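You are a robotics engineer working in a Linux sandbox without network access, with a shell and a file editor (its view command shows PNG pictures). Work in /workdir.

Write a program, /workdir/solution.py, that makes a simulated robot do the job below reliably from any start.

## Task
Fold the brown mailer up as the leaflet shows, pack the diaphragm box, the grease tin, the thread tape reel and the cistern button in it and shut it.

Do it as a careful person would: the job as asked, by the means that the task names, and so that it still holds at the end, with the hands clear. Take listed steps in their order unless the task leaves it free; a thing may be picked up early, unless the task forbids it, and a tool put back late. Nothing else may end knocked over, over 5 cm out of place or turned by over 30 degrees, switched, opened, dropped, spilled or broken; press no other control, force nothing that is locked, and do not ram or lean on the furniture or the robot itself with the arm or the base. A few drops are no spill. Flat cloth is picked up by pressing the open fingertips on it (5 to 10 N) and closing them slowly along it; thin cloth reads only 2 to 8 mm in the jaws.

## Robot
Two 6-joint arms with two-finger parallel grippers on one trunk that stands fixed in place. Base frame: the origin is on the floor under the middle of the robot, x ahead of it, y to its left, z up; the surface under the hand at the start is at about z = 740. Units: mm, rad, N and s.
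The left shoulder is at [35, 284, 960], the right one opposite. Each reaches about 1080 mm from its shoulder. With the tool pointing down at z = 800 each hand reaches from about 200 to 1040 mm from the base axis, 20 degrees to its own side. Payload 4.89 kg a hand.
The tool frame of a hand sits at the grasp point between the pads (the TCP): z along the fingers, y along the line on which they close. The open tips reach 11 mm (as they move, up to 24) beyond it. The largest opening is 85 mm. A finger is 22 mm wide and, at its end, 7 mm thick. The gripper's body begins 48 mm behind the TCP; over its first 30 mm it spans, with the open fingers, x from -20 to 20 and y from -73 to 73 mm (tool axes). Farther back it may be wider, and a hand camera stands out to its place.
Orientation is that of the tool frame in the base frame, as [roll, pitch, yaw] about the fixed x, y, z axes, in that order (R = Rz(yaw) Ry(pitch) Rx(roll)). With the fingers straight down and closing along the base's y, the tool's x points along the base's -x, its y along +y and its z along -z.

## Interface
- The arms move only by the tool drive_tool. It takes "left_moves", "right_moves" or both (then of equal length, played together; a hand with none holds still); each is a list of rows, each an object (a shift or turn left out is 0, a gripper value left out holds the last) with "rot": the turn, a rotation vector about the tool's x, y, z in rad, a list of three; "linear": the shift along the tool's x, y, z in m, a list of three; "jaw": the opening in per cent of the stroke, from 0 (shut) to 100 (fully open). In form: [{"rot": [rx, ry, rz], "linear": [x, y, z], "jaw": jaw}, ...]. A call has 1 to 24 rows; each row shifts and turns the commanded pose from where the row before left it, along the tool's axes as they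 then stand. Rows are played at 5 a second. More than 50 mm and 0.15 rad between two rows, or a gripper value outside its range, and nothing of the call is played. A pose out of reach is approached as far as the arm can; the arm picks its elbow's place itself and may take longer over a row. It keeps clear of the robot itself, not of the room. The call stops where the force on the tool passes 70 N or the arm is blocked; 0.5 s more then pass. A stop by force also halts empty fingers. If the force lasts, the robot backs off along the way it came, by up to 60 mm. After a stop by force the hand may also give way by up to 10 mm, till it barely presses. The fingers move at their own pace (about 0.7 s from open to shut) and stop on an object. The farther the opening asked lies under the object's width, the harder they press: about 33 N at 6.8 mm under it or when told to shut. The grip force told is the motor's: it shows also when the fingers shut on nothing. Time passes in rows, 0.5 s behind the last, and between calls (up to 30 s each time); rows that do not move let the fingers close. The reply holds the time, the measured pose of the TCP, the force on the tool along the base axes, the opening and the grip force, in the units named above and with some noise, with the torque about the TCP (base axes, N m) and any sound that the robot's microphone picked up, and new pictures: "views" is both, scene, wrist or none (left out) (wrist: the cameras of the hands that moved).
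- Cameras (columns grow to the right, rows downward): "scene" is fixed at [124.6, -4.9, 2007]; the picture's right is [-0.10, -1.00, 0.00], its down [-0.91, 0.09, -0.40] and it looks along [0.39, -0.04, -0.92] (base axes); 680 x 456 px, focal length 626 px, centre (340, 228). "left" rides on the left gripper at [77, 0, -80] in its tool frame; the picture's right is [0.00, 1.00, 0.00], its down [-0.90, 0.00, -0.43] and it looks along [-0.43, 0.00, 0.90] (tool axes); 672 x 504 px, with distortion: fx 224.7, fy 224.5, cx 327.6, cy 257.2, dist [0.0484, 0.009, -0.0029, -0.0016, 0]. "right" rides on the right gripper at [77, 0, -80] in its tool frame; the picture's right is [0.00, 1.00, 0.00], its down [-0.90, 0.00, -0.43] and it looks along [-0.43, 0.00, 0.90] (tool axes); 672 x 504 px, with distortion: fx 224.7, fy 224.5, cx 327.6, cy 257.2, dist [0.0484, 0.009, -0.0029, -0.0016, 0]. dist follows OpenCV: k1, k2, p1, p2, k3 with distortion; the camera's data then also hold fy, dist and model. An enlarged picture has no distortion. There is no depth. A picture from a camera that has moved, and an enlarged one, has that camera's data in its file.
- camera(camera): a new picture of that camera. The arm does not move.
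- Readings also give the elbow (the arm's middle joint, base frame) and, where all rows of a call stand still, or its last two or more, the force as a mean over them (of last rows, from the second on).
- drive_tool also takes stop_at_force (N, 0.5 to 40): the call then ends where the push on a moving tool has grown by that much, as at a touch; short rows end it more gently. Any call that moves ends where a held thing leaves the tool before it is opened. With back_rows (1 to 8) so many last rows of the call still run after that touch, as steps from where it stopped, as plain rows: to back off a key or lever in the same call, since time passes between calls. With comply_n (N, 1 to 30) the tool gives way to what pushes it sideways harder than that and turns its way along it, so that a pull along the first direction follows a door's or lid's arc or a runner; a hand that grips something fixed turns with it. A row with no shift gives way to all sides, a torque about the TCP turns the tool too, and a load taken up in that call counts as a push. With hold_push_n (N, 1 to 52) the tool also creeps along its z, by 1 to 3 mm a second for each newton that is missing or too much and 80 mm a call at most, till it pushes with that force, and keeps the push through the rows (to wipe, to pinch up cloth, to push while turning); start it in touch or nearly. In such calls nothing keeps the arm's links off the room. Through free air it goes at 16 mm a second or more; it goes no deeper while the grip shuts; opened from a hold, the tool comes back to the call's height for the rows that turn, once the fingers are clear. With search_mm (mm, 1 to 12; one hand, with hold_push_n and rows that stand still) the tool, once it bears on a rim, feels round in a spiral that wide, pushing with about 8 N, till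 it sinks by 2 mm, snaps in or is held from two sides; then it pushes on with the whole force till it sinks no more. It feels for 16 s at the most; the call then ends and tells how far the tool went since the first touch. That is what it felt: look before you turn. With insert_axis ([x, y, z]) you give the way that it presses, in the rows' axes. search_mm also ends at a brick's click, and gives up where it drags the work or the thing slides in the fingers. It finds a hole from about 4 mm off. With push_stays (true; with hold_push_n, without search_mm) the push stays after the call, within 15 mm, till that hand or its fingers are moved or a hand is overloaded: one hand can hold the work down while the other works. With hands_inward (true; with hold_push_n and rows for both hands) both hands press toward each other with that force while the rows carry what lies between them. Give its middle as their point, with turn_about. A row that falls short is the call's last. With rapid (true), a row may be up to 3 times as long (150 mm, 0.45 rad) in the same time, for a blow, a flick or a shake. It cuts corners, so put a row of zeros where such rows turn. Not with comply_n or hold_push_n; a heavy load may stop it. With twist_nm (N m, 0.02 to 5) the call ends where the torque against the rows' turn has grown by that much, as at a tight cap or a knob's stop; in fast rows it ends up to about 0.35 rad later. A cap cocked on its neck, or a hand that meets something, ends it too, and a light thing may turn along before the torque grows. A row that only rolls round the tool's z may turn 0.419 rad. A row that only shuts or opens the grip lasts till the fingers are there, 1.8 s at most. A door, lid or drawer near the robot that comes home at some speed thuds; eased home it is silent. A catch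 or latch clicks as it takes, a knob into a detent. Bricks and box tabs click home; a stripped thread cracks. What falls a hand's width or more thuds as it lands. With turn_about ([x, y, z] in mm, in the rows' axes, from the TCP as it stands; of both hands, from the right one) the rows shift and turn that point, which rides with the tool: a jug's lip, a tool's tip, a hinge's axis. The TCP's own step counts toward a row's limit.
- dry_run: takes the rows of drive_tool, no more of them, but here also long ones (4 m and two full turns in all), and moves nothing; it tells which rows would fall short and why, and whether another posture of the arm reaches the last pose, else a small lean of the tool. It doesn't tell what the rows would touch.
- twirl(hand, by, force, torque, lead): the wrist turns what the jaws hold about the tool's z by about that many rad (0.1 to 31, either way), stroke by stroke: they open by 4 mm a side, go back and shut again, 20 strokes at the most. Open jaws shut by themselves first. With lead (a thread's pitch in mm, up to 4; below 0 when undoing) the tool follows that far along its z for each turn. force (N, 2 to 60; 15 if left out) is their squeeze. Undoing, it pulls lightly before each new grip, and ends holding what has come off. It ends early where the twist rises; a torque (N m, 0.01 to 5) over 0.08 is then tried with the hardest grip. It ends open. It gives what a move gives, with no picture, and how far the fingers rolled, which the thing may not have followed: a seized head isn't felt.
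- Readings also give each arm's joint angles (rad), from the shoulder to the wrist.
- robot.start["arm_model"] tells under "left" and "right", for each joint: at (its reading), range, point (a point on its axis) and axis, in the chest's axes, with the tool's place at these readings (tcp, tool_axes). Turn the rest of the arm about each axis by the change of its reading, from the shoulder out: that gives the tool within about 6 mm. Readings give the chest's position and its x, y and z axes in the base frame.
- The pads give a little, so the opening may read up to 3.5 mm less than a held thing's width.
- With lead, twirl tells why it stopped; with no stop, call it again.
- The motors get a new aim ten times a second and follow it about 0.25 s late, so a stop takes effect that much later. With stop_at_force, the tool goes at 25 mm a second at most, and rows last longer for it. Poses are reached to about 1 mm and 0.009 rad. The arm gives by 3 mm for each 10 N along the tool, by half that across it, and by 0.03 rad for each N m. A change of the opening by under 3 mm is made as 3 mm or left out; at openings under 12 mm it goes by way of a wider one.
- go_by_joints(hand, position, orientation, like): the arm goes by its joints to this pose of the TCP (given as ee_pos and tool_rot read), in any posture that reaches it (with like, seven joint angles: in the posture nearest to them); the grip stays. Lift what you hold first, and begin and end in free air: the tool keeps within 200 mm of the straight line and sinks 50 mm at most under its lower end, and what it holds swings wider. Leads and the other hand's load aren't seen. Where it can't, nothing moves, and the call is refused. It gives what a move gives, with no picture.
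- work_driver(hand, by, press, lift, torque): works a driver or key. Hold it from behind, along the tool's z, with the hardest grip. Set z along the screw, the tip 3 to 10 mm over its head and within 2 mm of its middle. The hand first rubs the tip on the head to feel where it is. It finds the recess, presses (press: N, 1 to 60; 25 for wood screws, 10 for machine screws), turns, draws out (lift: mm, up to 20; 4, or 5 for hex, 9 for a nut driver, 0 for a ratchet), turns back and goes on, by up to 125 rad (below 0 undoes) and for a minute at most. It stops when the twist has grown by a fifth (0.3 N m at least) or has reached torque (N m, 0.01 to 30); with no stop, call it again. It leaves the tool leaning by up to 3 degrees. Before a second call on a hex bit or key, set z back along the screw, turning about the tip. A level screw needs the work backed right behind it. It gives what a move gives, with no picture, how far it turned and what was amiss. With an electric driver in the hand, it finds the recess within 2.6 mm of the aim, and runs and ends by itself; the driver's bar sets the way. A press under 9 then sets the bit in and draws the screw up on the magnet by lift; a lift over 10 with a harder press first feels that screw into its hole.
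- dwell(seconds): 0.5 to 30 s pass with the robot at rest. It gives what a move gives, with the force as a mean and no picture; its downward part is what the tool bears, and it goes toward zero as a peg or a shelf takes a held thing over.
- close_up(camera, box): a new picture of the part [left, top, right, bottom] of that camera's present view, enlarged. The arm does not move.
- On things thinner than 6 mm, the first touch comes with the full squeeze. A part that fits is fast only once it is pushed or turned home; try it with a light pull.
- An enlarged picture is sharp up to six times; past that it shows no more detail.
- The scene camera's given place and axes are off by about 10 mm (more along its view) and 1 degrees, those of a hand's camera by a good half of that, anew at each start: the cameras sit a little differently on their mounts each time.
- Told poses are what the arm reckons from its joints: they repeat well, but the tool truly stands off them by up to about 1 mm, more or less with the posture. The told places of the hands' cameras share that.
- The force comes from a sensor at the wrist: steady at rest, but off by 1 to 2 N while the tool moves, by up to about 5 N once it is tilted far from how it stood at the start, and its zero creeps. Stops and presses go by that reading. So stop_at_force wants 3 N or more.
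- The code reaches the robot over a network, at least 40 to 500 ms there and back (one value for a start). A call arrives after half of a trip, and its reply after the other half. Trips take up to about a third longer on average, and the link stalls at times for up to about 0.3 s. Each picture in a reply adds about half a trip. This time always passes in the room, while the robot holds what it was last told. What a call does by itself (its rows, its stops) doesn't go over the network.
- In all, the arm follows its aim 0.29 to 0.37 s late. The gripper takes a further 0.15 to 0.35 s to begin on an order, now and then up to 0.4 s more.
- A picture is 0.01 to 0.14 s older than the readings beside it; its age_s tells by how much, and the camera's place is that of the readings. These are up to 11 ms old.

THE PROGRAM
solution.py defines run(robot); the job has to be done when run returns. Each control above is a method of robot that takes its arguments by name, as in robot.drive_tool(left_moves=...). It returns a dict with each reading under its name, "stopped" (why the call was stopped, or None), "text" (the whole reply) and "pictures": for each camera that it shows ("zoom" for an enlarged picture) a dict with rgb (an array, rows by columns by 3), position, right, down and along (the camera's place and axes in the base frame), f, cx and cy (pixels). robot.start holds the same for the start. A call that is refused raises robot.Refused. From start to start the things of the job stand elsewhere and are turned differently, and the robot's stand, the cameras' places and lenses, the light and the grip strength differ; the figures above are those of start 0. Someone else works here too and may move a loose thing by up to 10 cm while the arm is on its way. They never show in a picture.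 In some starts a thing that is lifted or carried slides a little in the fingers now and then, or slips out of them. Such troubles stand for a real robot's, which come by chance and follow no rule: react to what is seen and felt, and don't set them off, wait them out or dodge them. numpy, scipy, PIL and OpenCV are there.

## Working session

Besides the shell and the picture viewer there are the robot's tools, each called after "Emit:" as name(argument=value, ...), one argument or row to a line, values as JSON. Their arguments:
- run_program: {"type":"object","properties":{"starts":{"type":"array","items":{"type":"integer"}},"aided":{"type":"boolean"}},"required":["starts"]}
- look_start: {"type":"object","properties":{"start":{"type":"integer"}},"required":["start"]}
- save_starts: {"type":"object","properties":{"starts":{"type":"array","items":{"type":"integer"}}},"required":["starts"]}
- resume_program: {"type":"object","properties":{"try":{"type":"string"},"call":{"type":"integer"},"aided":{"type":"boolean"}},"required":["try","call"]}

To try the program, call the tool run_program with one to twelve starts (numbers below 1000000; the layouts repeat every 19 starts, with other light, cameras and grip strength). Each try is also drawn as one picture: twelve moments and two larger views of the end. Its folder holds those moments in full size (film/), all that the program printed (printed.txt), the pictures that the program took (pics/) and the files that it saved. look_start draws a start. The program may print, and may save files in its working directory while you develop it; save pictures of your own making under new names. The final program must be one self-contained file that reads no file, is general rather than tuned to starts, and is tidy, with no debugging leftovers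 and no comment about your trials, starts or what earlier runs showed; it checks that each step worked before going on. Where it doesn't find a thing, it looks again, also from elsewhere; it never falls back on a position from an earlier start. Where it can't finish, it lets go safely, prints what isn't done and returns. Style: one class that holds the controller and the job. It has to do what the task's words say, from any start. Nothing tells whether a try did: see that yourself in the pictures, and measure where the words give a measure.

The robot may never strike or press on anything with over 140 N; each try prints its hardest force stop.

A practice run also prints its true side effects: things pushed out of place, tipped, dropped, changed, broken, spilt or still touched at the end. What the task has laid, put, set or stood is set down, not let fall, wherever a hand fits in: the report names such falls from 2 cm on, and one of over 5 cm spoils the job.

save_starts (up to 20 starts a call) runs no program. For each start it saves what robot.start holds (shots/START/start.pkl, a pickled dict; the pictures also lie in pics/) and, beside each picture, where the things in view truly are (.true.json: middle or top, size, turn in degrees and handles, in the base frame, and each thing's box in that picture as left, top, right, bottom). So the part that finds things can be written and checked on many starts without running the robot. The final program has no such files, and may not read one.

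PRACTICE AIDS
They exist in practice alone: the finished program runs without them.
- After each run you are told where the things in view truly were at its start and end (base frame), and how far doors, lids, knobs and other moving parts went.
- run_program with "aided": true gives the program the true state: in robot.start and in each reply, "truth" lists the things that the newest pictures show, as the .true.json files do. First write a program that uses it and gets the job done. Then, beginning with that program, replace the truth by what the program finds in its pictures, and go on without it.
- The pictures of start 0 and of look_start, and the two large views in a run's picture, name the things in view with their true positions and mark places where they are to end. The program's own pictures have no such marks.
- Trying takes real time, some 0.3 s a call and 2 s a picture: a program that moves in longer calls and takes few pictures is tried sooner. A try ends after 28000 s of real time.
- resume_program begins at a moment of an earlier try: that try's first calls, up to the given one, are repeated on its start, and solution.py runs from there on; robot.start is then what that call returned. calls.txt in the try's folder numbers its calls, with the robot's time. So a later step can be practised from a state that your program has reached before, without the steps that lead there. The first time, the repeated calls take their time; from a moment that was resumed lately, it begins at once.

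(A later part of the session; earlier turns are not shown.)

Emit:
run_program(
  starts=[0,8,11,4,1],
  aided=true,
)

```text
start 0: the program ran to its end; ended at 517 s after 251 calls; force stops 0; side effects: none; picture: runs/041_start0/film.png
truly, at the start (base frame, mm): brown mailer middle [535.0, 37.0, 741.0], turned -104.0 degrees; diaphragm box middle [437.0, 273.0, 749.0], turned 145.0 degrees; brown mailer inside top [539.0, 36.0, 743.0], turned -104.0 degrees; grease tin middle [745.0, 180.0, 749.0], turned -62.0 degrees; thread tape reel middle [576.0, -262.0, 748.0], turned -103.0 degrees; cistern button middle [686.0, -256.0, 749.0], turned -88.0 degrees; brown mailer right back ear middle [584.0, -93.0, 741.0], turned to 0.0 degrees (shut 90.0, open 0.0); brown mailer right inner wall middle [493.0, -130.0, 741.0], turned to 0.0 degrees (shut 90.0, open 0.0); brown mailer right lid wing middle [667.0, -99.0, 741.0], turned to 0.0 degrees (shut 90.0, open 0.0); brown mailer right wall top middle [500.0, -104.0, 741.0], turned to 0.0 degrees (shut 90.0, open 0.0); brown mailer left wall top middle [570.0, 177.0, 741.0], turned to 0.0 degrees (shut 90.0, open 0.0); brown mailer left front ear middle [485.0, 167.0, 741.0], turned to -0.0 degrees (shut 90.0, open 0.0); brown mailer left inner wall middle [576.0, 203.0, 741.0], turned to 0.0 degrees (shut 90.0, open 0.0); brown mailer left outer wall middle [563.0, 151.0, 741.0], turned to 0.0 degrees (shut 90.0, open 0.0); brown mailer right outer wall middle [506.0, -77.0, 741.0], turned to 0.0 degrees (shut 90.0, open 0.0); brown mailer left back ear middle [639.0, 129.0, 741.0], turned to 0.0 degrees (shut 90.0, open 0.0)
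truly, at the end (base frame, mm): brown mailer middle [388.0, 49.0, 741.0], turned -89.0 degrees; diaphragm box middle [471.0, 340.0, 749.0], turned -180.0 degrees; brown mailer inside top [392.0, 49.0, 743.0], turned -89.0 degrees; grease tin middle [660.0, 341.0, 749.0], turned -47.0 degrees; thread tape reel middle [576.0, -262.0, 748.0], turned -103.0 degrees; cistern button middle [686.0, -256.0, 749.0], turned -88.0 degrees; brown mailer left lid wing middle [450.0, 149.0, 846.0], turned to 0.0 degrees (shut 90.0, open 0.0); brown mailer right lid wing middle [439.0, -43.0, 846.0], turned to 52.3 degrees (shut 90.0, open 0.0); brown mailer right wall top middle [390.0, -75.0, 783.0], turned to 35.7 degrees (shut 90.0, open 0.0); brown mailer right inner wall middle [389.0, -52.0, 794.0], turned to 73.7 degrees (shut 90.0, open 0.0); brown mailer right outer wall middle [389.0, -60.0, 761.0], turned to 51.8 degrees (shut 90.0, open 0.0); brown mailer left inner wall middle [385.0, 220.0, 742.0], turned to 0.5 degrees (shut 90.0, open 0.0); brown mailer right front ear middle [357.0, -42.0, 764.0], turned to 89.6 degrees (shut 90.0, open 0.0); brown mailer left wall top middle [385.0, 193.0, 742.0], turned to -0.5 degrees (shut 90.0, open 0.0); brown mailer right back ear middle [424.0, -42.0, 767.0], turned to 87.1 degrees (shut 90.0, open 0.0); brown mailer left front ear middle [354.0, 134.0, 764.0], turned to 98.0 degrees (shut 90.0, open 0.0)
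truly, parts that move: brown mailer right back ear turns from 90 (shut) to 0 (open) degrees: 0 at the start, -77.2 to 169.1 on the way, 87.1 at the end; brown mailer right inner wall turns from 90 (shut) to 0 (open) degrees: 0 at the start, 0 to 122.2 on the way, 73.7 at the end; brown mailer right lid wing turns from 90 (shut) to 0 (open) degrees: 0 at the start, 0 to 87.3 on the way, 52.3 at the end; brown mailer right wall top turns from 90 (shut) to 0 (open) degrees: 0 at the start, 0 to 71.9 on the way, 35.7 at the end; brown mailer left wall top turns from 90 (shut) to 0 (open) degrees: 0 at the start, -0.6 to 0 on the way, -0.5 at the end; brown mailer left front ear turns from 90 (shut) to 0 (open) degrees: -0 at the start, -78.9 to 172 on the way, 98 at the end; brown mailer left inner wall turns from 90 (shut) to 0 (open) degrees: 0 at the start, 0 to 0.7 on the way, 0.5 at the end; brown mailer left outer wall turns from 90 (shut) to 0 (open) degrees: 0 at the start, -0.1 to 0.5 on the way, 0.2 at the end
Stopped: Rolling the right side did not work. Not done: roll the side walls over; pack the diaphragm box; pack the grease tin; pack the thread tape reel; pack the cistern button; fold the wings and the flap; shut the lid

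start 8: the program ran to its end; ended at 554 s after 254 calls; force stops 0; side effects: none; picture: runs/041_start8/film.png
truly, at the start (base frame, mm): brown mailer middle [778.0, -122.0, 741.0], turned 77.0 degrees; diaphragm box middle [996.0, 332.0, 749.0], turned -126.0 degrees; brown mailer inside top [774.0, -121.0, 743.0], turned 77.0 degrees; grease tin middle [792.0, 180.0, 749.0], turned 65.0 degrees; thread tape reel middle [644.0, -346.0, 748.0], turned 117.0 degrees; cistern button middle [813.0, -383.0, 749.0], turned 97.0 degrees; brown mailer left lid wing middle [599.0, -182.0, 741.0], turned to 0.0 degrees (shut 90.0, open 0.0); brown mailer right lid wing middle [643.0, 11.0, 741.0], turned to 0.0 degrees (shut 90.0, open 0.0); brown mailer left back ear middle [675.0, -216.0, 741.0], turned to 0.0 degrees (shut 90.0, open 0.0); brown mailer left inner wall middle [740.0, -289.0, 741.0], turned to 0.0 degrees (shut 90.0, open 0.0); brown mailer tuck flap middle [549.0, -69.0, 741.0], turned to -0.0 degrees (shut 90.0, open 0.0); brown mailer left wall top middle [746.0, -263.0, 741.0], turned to 0.0 degrees (shut 90.0, open 0.0); brown mailer left outer wall middle [752.0, -236.0, 741.0], turned to -0.0 degrees (shut 90.0, open 0.0); brown mailer right back ear middle [726.0, 7.0, 741.0], turned to 0.0 degrees (shut 90.0, open 0.0); brown mailer lid middle [623.0, -86.0, 741.0], turned to -0.0 degrees (shut 90.0, open 0.0); brown mailer back wall middle [699.0, -104.0, 741.0], turned to -0.0 degrees (shut 90.0, open 0.0)
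truly, at the end (base frame, mm): brown mailer middle [587.0, 46.0, 741.0], turned -89.0 degrees; diaphragm box middle [996.0, 332.0, 749.0], turned -126.0 degrees; brown mailer inside top [591.0, 46.0, 743.0], turned -89.0 degrees; grease tin middle [789.0, 340.0, 749.0], turned 80.0 degrees; thread tape reel middle [644.0, -346.0, 748.0], turned 117.0 degrees; cistern button middle [813.0, -383.0, 749.0], turned 97.0 degrees; brown mailer right lid wing middle [636.0, -45.0, 846.0], turned to 51.9 degrees (shut 90.0, open 0.0); brown mailer left lid wing middle [646.0, 147.0, 846.0], turned to 0.0 degrees (shut 90.0, open 0.0); brown mailer right wall top middle [589.0, -76.0, 783.0], turned to 36.0 degrees (shut 90.0, open 0.0); brown mailer right inner wall middle [588.0, -54.0, 792.0], turned to 77.7 degrees (shut 90.0, open 0.0); brown mailer right outer wall middle [589.0, -62.0, 761.0], turned to 52.3 degrees (shut 90.0, open 0.0); brown mailer right front ear middle [557.0, -44.0, 764.0], turned to 89.2 degrees (shut 90.0, open 0.0); brown mailer left inner wall middle [584.0, 218.0, 742.0], turned to 0.4 degrees (shut 90.0, open 0.0); brown mailer right back ear middle [622.0, -45.0, 766.0], turned to 86.2 degrees (shut 90.0, open 0.0); brown mailer left wall top middle [584.0, 191.0, 742.0], turned to -0.5 degrees (shut 90.0, open 0.0); brown mailer left front ear middle [553.0, 132.0, 764.0], turned to 98.0 degrees (shut 90.0, open 0.0)
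truly, parts that move: brown mailer left lid wing turns from 90 (shut) to 0 (open) degrees: 0 at the start, 0 to 0 on the way, 0 at the end; brown mailer right lid wing turns from 90 (shut) to 0 (open) degrees: 0 at the start, 0 to 77.9 on the way, 51.9 at the end; brown mailer left back ear turns from 90 (shut) to 0 (open) degrees: 0 at the start, -78.4 to 172 on the way, 99.4 at the end; brown mailer left inner wall turns from 90 (shut) to 0 (open) degrees: 0 at the start, -0.6 to 0.6 on the way, 0.4 at the end; brown mailer tuck flap turns from 90 (shut) to 0 (open) degrees: -0 at the start, -0 to 1 on the way, 0.8 at the end; brown mailer left wall top turns from 90 (shut) to 0 (open) degrees: 0 at the start, -0.6 to 0.1 on the way, -0.5 at the end; brown mailer left outer wall turns from 90 (shut) to 0 (open) degrees: -0 at the start, -0.1 to 0.6 on the way, 0.3 at the end; brown mailer right back ear turns from 90 (shut) to 0 (open) degrees: 0 at the start, -78.4 to 164.2 on the way, 86.2 at the end
Stopped: Rolling the right side did not work. Not done: roll the side walls over; pack the diaphragm box; pack the grease tin; pack the thread tape reel; pack the cistern button; fold the wings and the flap; shut the lid

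start 11: the program ran to its end; ended at 687 s after 357 calls; force stops 1, the hardest at 70 N; side effects: none; picture: runs/041_start11/film.png
truly, at the start (base frame, mm): brown mailer middle [612.0, 57.0, 741.0], turned -90.0 degrees; diaphragm box middle [563.0, 340.0, 749.0], turned -45.0 degrees; brown mailer inside top [616.0, 57.0, 743.0], turned -90.0 degrees; grease tin middle [613.0, 461.0, 749.0], turned 11.0 degrees; thread tape reel middle [578.0, -212.0, 748.0], turned -37.0 degrees; cistern button middle [480.0, -148.0, 749.0], turned 33.0 degrees; brown mailer right front ear middle [532.0, -57.0, 741.0], turned to -0.0 degrees (shut 90.0, open 0.0); brown mailer right wall top middle [611.0, -88.0, 741.0], turned to 0.0 degrees (shut 90.0, open 0.0); brown mailer right inner wall middle [611.0, -114.0, 741.0], turned to 0.0 degrees (shut 90.0, open 0.0); brown mailer right outer wall middle [611.0, -60.0, 741.0], turned to -0.0 degrees (shut 90.0, open 0.0); brown mailer right back ear middle [691.0, -57.0, 741.0], turned to 0.0 degrees (shut 90.0, open 0.0); brown mailer front wall middle [532.0, 58.0, 741.0], turned to 0.0 degrees (shut 90.0, open 0.0); brown mailer back wall middle [692.0, 57.0, 741.0], turned to -0.0 degrees (shut 90.0, open 0.0); brown mailer right lid wing middle [773.0, -42.0, 741.0], turned to 0.0 degrees (shut 90.0, open 0.0); brown mailer left inner wall middle [612.0, 229.0, 741.0], turned to 0.0 degrees (shut 90.0, open 0.0); brown mailer lid middle [771.0, 57.0, 741.0], turned to -0.0 degrees (shut 90.0, open 0.0)
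truly, at the end (base frame, mm): brown mailer middle [512.0, 55.0, 741.0], turned -90.0 degrees; diaphragm box middle [522.0, 94.0, 752.0], turned -1.0 degrees; brown mailer inside top [516.0, 55.0, 743.0], turned -90.0 degrees; grease tin middle [520.0, 89.0, 771.0], turned 11.0 degrees; thread tape reel middle [514.0, 22.0, 751.0], turned -58.0 degrees; cistern button middle [516.0, 22.0, 769.0], turned 3.0 degrees; brown mailer left lid wing middle [570.0, 154.0, 846.0], turned to 0.0 degrees (shut 90.0, open 0.0); brown mailer right lid wing middle [563.0, -43.0, 846.0], turned to 19.3 degrees (shut 90.0, open 0.0); brown mailer left wall top middle [512.0, 145.0, 789.0], turned to 91.6 degrees (shut 90.0, open 0.0); brown mailer tuck flap middle [570.0, 55.0, 920.0], turned to 0.1 degrees (shut 90.0, open 0.0); brown mailer right wall top middle [512.0, -35.0, 789.0], turned to 91.0 degrees (shut 90.0, open 0.0); brown mailer left outer wall middle [512.0, 149.0, 766.0], turned to 89.4 degrees (shut 90.0, open 0.0); brown mailer left inner wall middle [512.0, 142.0, 766.0], turned to 87.5 degrees (shut 90.0, open 0.0)
truly, parts that move: brown mailer right front ear turns from 90 (shut) to 0 (open) degrees: -0 at the start, -74.8 to 172 on the way, 89.5 at the end; brown mailer right wall top turns from 90 (shut) to 0 (open) degrees: 0 at the start, 0 to 97.2 on the way, 91 at the end; brown mailer right inner wall turns from 90 (shut) to 0 (open) degrees: 0 at the start, -0.6 to 109.9 on the way, 88.2 at the end; brown mailer right outer wall turns from 90 (shut) to 0 (open) degrees: -0 at the start, -0 to 91.3 on the way, 89.4 at the end; brown mailer right back ear turns from 90 (shut) to 0 (open) degrees: 0 at the start, -76.7 to 168.1 on the way, 89.5 at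 the end; brown mailer front wall turns from 90 (shut) to 0 (open) degrees: 0 at the start, -3.1 to 159.5 on the way, 90.1 at the end; brown mailer back wall turns from 90 (shut) to 0 (open) degrees: -0 at the start, -0.3 to 161.8 on the way, 89.4 at the end; brown mailer right lid wing turns from 90 (shut) to 0 (open) degrees: 0 at the start, 0 to 54.8 on the way, 19.3 at the end
Packing the grease tin: the grease tin could not be set aside
Packing the grease tin: the grease tin could not be set aside
Stopped: the cistern button was not found. Not done: pack the cistern button; fold the wings and the flap; shut the lid

start 4: the program ran to its end; ended at 745 s after 339 calls; force stops 0; side effects: none; picture: runs/041_start4/film.png
truly, at the start (base frame, mm): brown mailer middle [694.0, -13.0, 741.0], turned 153.0 degrees; diaphragm box middle [589.0, 301.0, 749.0], turned -40.0 degrees; brown mailer inside top [693.0, -16.0, 743.0], turned 153.0 degrees; grease tin middle [754.0, 149.0, 749.0], turned 95.0 degrees; thread tape reel middle [758.0, -356.0, 748.0], turned -71.0 degrees; cistern button middle [651.0, -330.0, 749.0], turned -157.0 degrees; brown mailer right front ear middle [628.0, 110.0, 741.0], turned to -0.0 degrees (shut 90.0, open 0.0); brown mailer right inner wall middle [541.0, 65.0, 741.0], turned to 0.0 degrees (shut 90.0, open 0.0); brown mailer right wall top middle [565.0, 53.0, 741.0], turned to 0.0 degrees (shut 90.0, open 0.0); brown mailer tuck flap middle [588.0, -222.0, 741.0], turned to 0.0 degrees (shut 90.0, open 0.0); brown mailer right outer wall middle [590.0, 40.0, 741.0], turned to -0.0 degrees (shut 90.0, open 0.0); brown mailer left lid wing middle [710.0, -201.0, 741.0], turned to 0.0 degrees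 (shut 90.0, open 0.0); brown mailer front wall middle [731.0, 59.0, 741.0], turned to 0.0 degrees (shut 90.0, open 0.0); brown mailer lid middle [622.0, -155.0, 741.0], turned to -0.0 degrees (shut 90.0, open 0.0); brown mailer right back ear middle [557.0, -32.0, 741.0], turned to 0.0 degrees (shut 90.0, open 0.0); brown mailer right lid wing middle [533.0, -112.0, 741.0], turned to 0.0 degrees (shut 90.0, open 0.0)
truly, at the end (base frame, mm): brown mailer middle [439.0, 1.0, 741.0], turned -87.0 degrees; diaphragm box middle [618.0, 349.0, 749.0], turned 0.0 degrees; brown mailer inside top [443.0, 1.0, 743.0], turned -87.0 degrees; grease tin middle [708.0, 390.0, 749.0], turned 109.0 degrees; thread tape reel middle [758.0, -356.0, 748.0], turned -71.0 degrees; cistern button middle [651.0, -330.0, 749.0], turned -157.0 degrees; brown mailer left lid wing middle [494.0, 103.0, 846.0], turned to 0.1 degrees (shut 90.0, open 0.0); brown mailer right lid wing middle [490.0, -89.0, 845.0], turned to 54.2 degrees (shut 90.0, open 0.0); brown mailer right wall top middle [445.0, -121.0, 784.0], turned to 35.5 degrees (shut 90.0, open 0.0); brown mailer right inner wall middle [444.0, -98.0, 793.0], turned to 75.9 degrees (shut 90.0, open 0.0); brown mailer left inner wall middle [431.0, 172.0, 742.0], turned to 0.1 degrees (shut 90.0, open 0.0); brown mailer left wall top middle [432.0, 145.0, 742.0], turned to -0.1 degrees (shut 90.0, open 0.0); brown mailer right outer wall middle [444.0, -107.0, 761.0], turned to 54.0 degrees (shut 90.0, open 0.0); brown mailer right front ear middle [412.0, -91.0, 764.0], turned to 89.6 degrees (shut 90.0, open 0.0); brown mailer left back ear middle [470.0, 89.0, 767.0], turned to 97.9 degrees (shut 90.0, open 0.0); brown mailer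 left front ear middle [404.0, 85.0, 764.0], turned to 98.5 degrees (shut 90.0, open 0.0)
truly, parts that move: brown mailer right front ear turns from 90 (shut) to 0 (open) degrees: -0 at the start, -78.9 to 172 on the way, 89.6 at the end; brown mailer right inner wall turns from 90 (shut) to 0 (open) degrees: 0 at the start, 0 to 122.7 on the way, 75.9 at the end; brown mailer right wall top turns from 90 (shut) to 0 (open) degrees: 0 at the start, -0.1 to 72.9 on the way, 35.5 at the end; brown mailer tuck flap turns from 90 (shut) to 0 (open) degrees: 0 at the start, 0 to 1.4 on the way, 1 at the end; brown mailer right outer wall turns from 90 (shut) to 0 (open) degrees: -0 at the start, -0 to 91.3 on the way, 54 at the end; brown mailer left lid wing turns from 90 (shut) to 0 (open) degrees: 0 at the start, 0 to 0.1 on the way, 0.1 at the end; brown mailer front wall turns from 90 (shut) to 0 (open) degrees: 0 at the start, -3.1 to 162.2 on the way, 91.7 at the end; brown mailer lid turns from 90 (shut) to 0 (open) degrees: -0 at the start, -0.1 to 10.4 on the way, 9.2 at the end
Stopped: Rolling the right side did not work. Not done: roll the side walls over; pack the diaphragm box; pack the grease tin; pack the thread tape reel; pack the cistern button; fold the wings and the flap; shut the lid

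start 1: the program ran to its end; ended at 556 s after 260 calls; force stops 0; side effects: none; picture: runs/041_start1/film.png
truly, at the start (base frame, mm): brown mailer middle [685.0, -229.0, 741.0], turned -106.0 degrees; diaphragm box middle [701.0, 196.0, 749.0], turned 27.0 degrees; brown mailer inside top [689.0, -230.0, 743.0], turned -106.0 degrees; grease tin middle [916.0, -53.0, 749.0], turned -158.0 degrees; thread tape reel middle [690.0, -480.0, 748.0], turned -83.0 degrees; cistern button middle [772.0, -492.0, 749.0], turned 54.0 degrees; brown mailer right inner wall middle [638.0, -394.0, 741.0], turned to 0.0 degrees (shut 90.0, open 0.0); brown mailer right wall top middle [646.0, -368.0, 741.0], turned to 0.0 degrees (shut 90.0, open 0.0); brown mailer right outer wall middle [653.0, -342.0, 741.0], turned to -0.0 degrees (shut 90.0, open 0.0); brown mailer right back ear middle [730.0, -360.0, 741.0], turned to 0.0 degrees (shut 90.0, open 0.0); brown mailer right front ear middle [578.0, -317.0, 741.0], turned to -0.0 degrees (shut 90.0, open 0.0); brown mailer left front ear middle [640.0, -97.0, 741.0], turned to -0.0 degrees (shut 90.0, open 0.0); brown mailer right lid wing middle [813.0, -368.0, 741.0], turned to 0.0 degrees (shut 90.0, open 0.0); brown mailer left inner wall middle [731.0, -63.0, 741.0], turned to 0.0 degrees (shut 90.0, open 0.0); brown mailer left wall top middle [724.0, -89.0, 741.0], turned to 0.0 degrees (shut 90.0, open 0.0); brown mailer back wall middle [763.0, -251.0, 741.0], turned to -0.0 degrees (shut 90.0, open 0.0)
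truly, at the end (base frame, mm): brown mailer middle [588.0, 41.0, 741.0], turned -89.0 degrees; diaphragm box middle [699.0, 341.0, 749.0], turned 0.0 degrees; brown mailer inside top [592.0, 41.0, 743.0], turned -89.0 degrees; grease tin middle [860.0, -450.0, 749.0], turned -172.0 degrees; thread tape reel middle [679.0, -498.0, 748.0], turned -83.0 degrees; cistern button middle [772.0, -492.0, 749.0], turned 54.0 degrees; brown mailer left lid wing middle [649.0, 141.0, 846.0], turned to 0.6 degrees (shut 90.0, open 0.0); brown mailer right lid wing middle [638.0, -50.0, 846.0], turned to 53.6 degrees (shut 90.0, open 0.0); brown mailer right wall top middle [590.0, -81.0, 784.0], turned to 35.8 degrees (shut 90.0, open 0.0); brown mailer right inner wall middle [590.0, -58.0, 794.0], turned to 74.5 degrees (shut 90.0, open 0.0); brown mailer left inner wall middle [586.0, 213.0, 742.0], turned to 0.3 degrees (shut 90.0, open 0.0); brown mailer right outer wall middle [590.0, -66.0, 761.0], turned to 53.8 degrees (shut 90.0, open 0.0); brown mailer left wall top middle [586.0, 186.0, 742.0], turned to -0.4 degrees (shut 90.0, open 0.0); brown mailer right front ear middle [558.0, -49.0, 764.0], turned to 89.7 degrees (shut 90.0, open 0.0); brown mailer left front ear middle [555.0, 127.0, 764.0], turned to 98.3 degrees (shut 90.0, open 0.0); brown mailer left back ear middle [622.0, 129.0, 767.0], turned to 97.0 degrees (shut 90.0, open 0.0)
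truly, parts that move: brown mailer right inner wall turns from 90 (shut) to 0 (open) degrees: 0 at the start, 0 to 122.5 on the way, 74.5 at the end; brown mailer right wall top turns from 90 (shut) to 0 (open) degrees: 0 at the start, -0.7 to 66.4 on the way, 35.8 at the end; brown mailer right outer wall turns from 90 (shut) to 0 (open) degrees: -0 at the start, -3.5 to 91.3 on the way, 53.8 at the end; brown mailer right back ear turns from 90 (shut) to 0 (open) degrees: 0 at the start, -77.7 to 167.5 on the way, 87.7 at the end; brown mailer right front ear turns from 90 (shut) to 0 (open) degrees: -0 at the start, -77.1 to 172 on the way, 89.7 at the end; brown mailer left front ear turns from 90 (shut) to 0 (open) degrees: -0 at the start, -77.1 to 172 on the way, 98.3 at the end; brown mailer right lid wing turns from 90 (shut) to 0 (open) degrees: 0 at the start, 0 to 82.9 on the way, 53.6 at the end; brown mailer left inner wall turns from 90 (shut) to 0 (open) degrees: 0 at the start, 0 to 0.6 on the way, 0.3 at the end
Stopped: Rolling the right side did not work. Not done: roll the side walls over; pack the diaphragm box; pack the grease tin; pack the thread tape reel; pack the cistern button; fold the wings and the flap; shut the lid
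```

```bash
cd /workdir; ls runs | tail -20; wc -l dev/main.py dev/tail.py
```

```text
037_start3
037_start8
038_start0
038_start1
038_start11
038_start13
038_start18
038_start8
039_start0
039_start11
039_start16
039_start18
039_start3
039_start8
040_start11
041_start0
041_start1
041_start11
041_start4
041_start8
 1137 dev/main.py
  135 dev/tail.py
 1272 total
```

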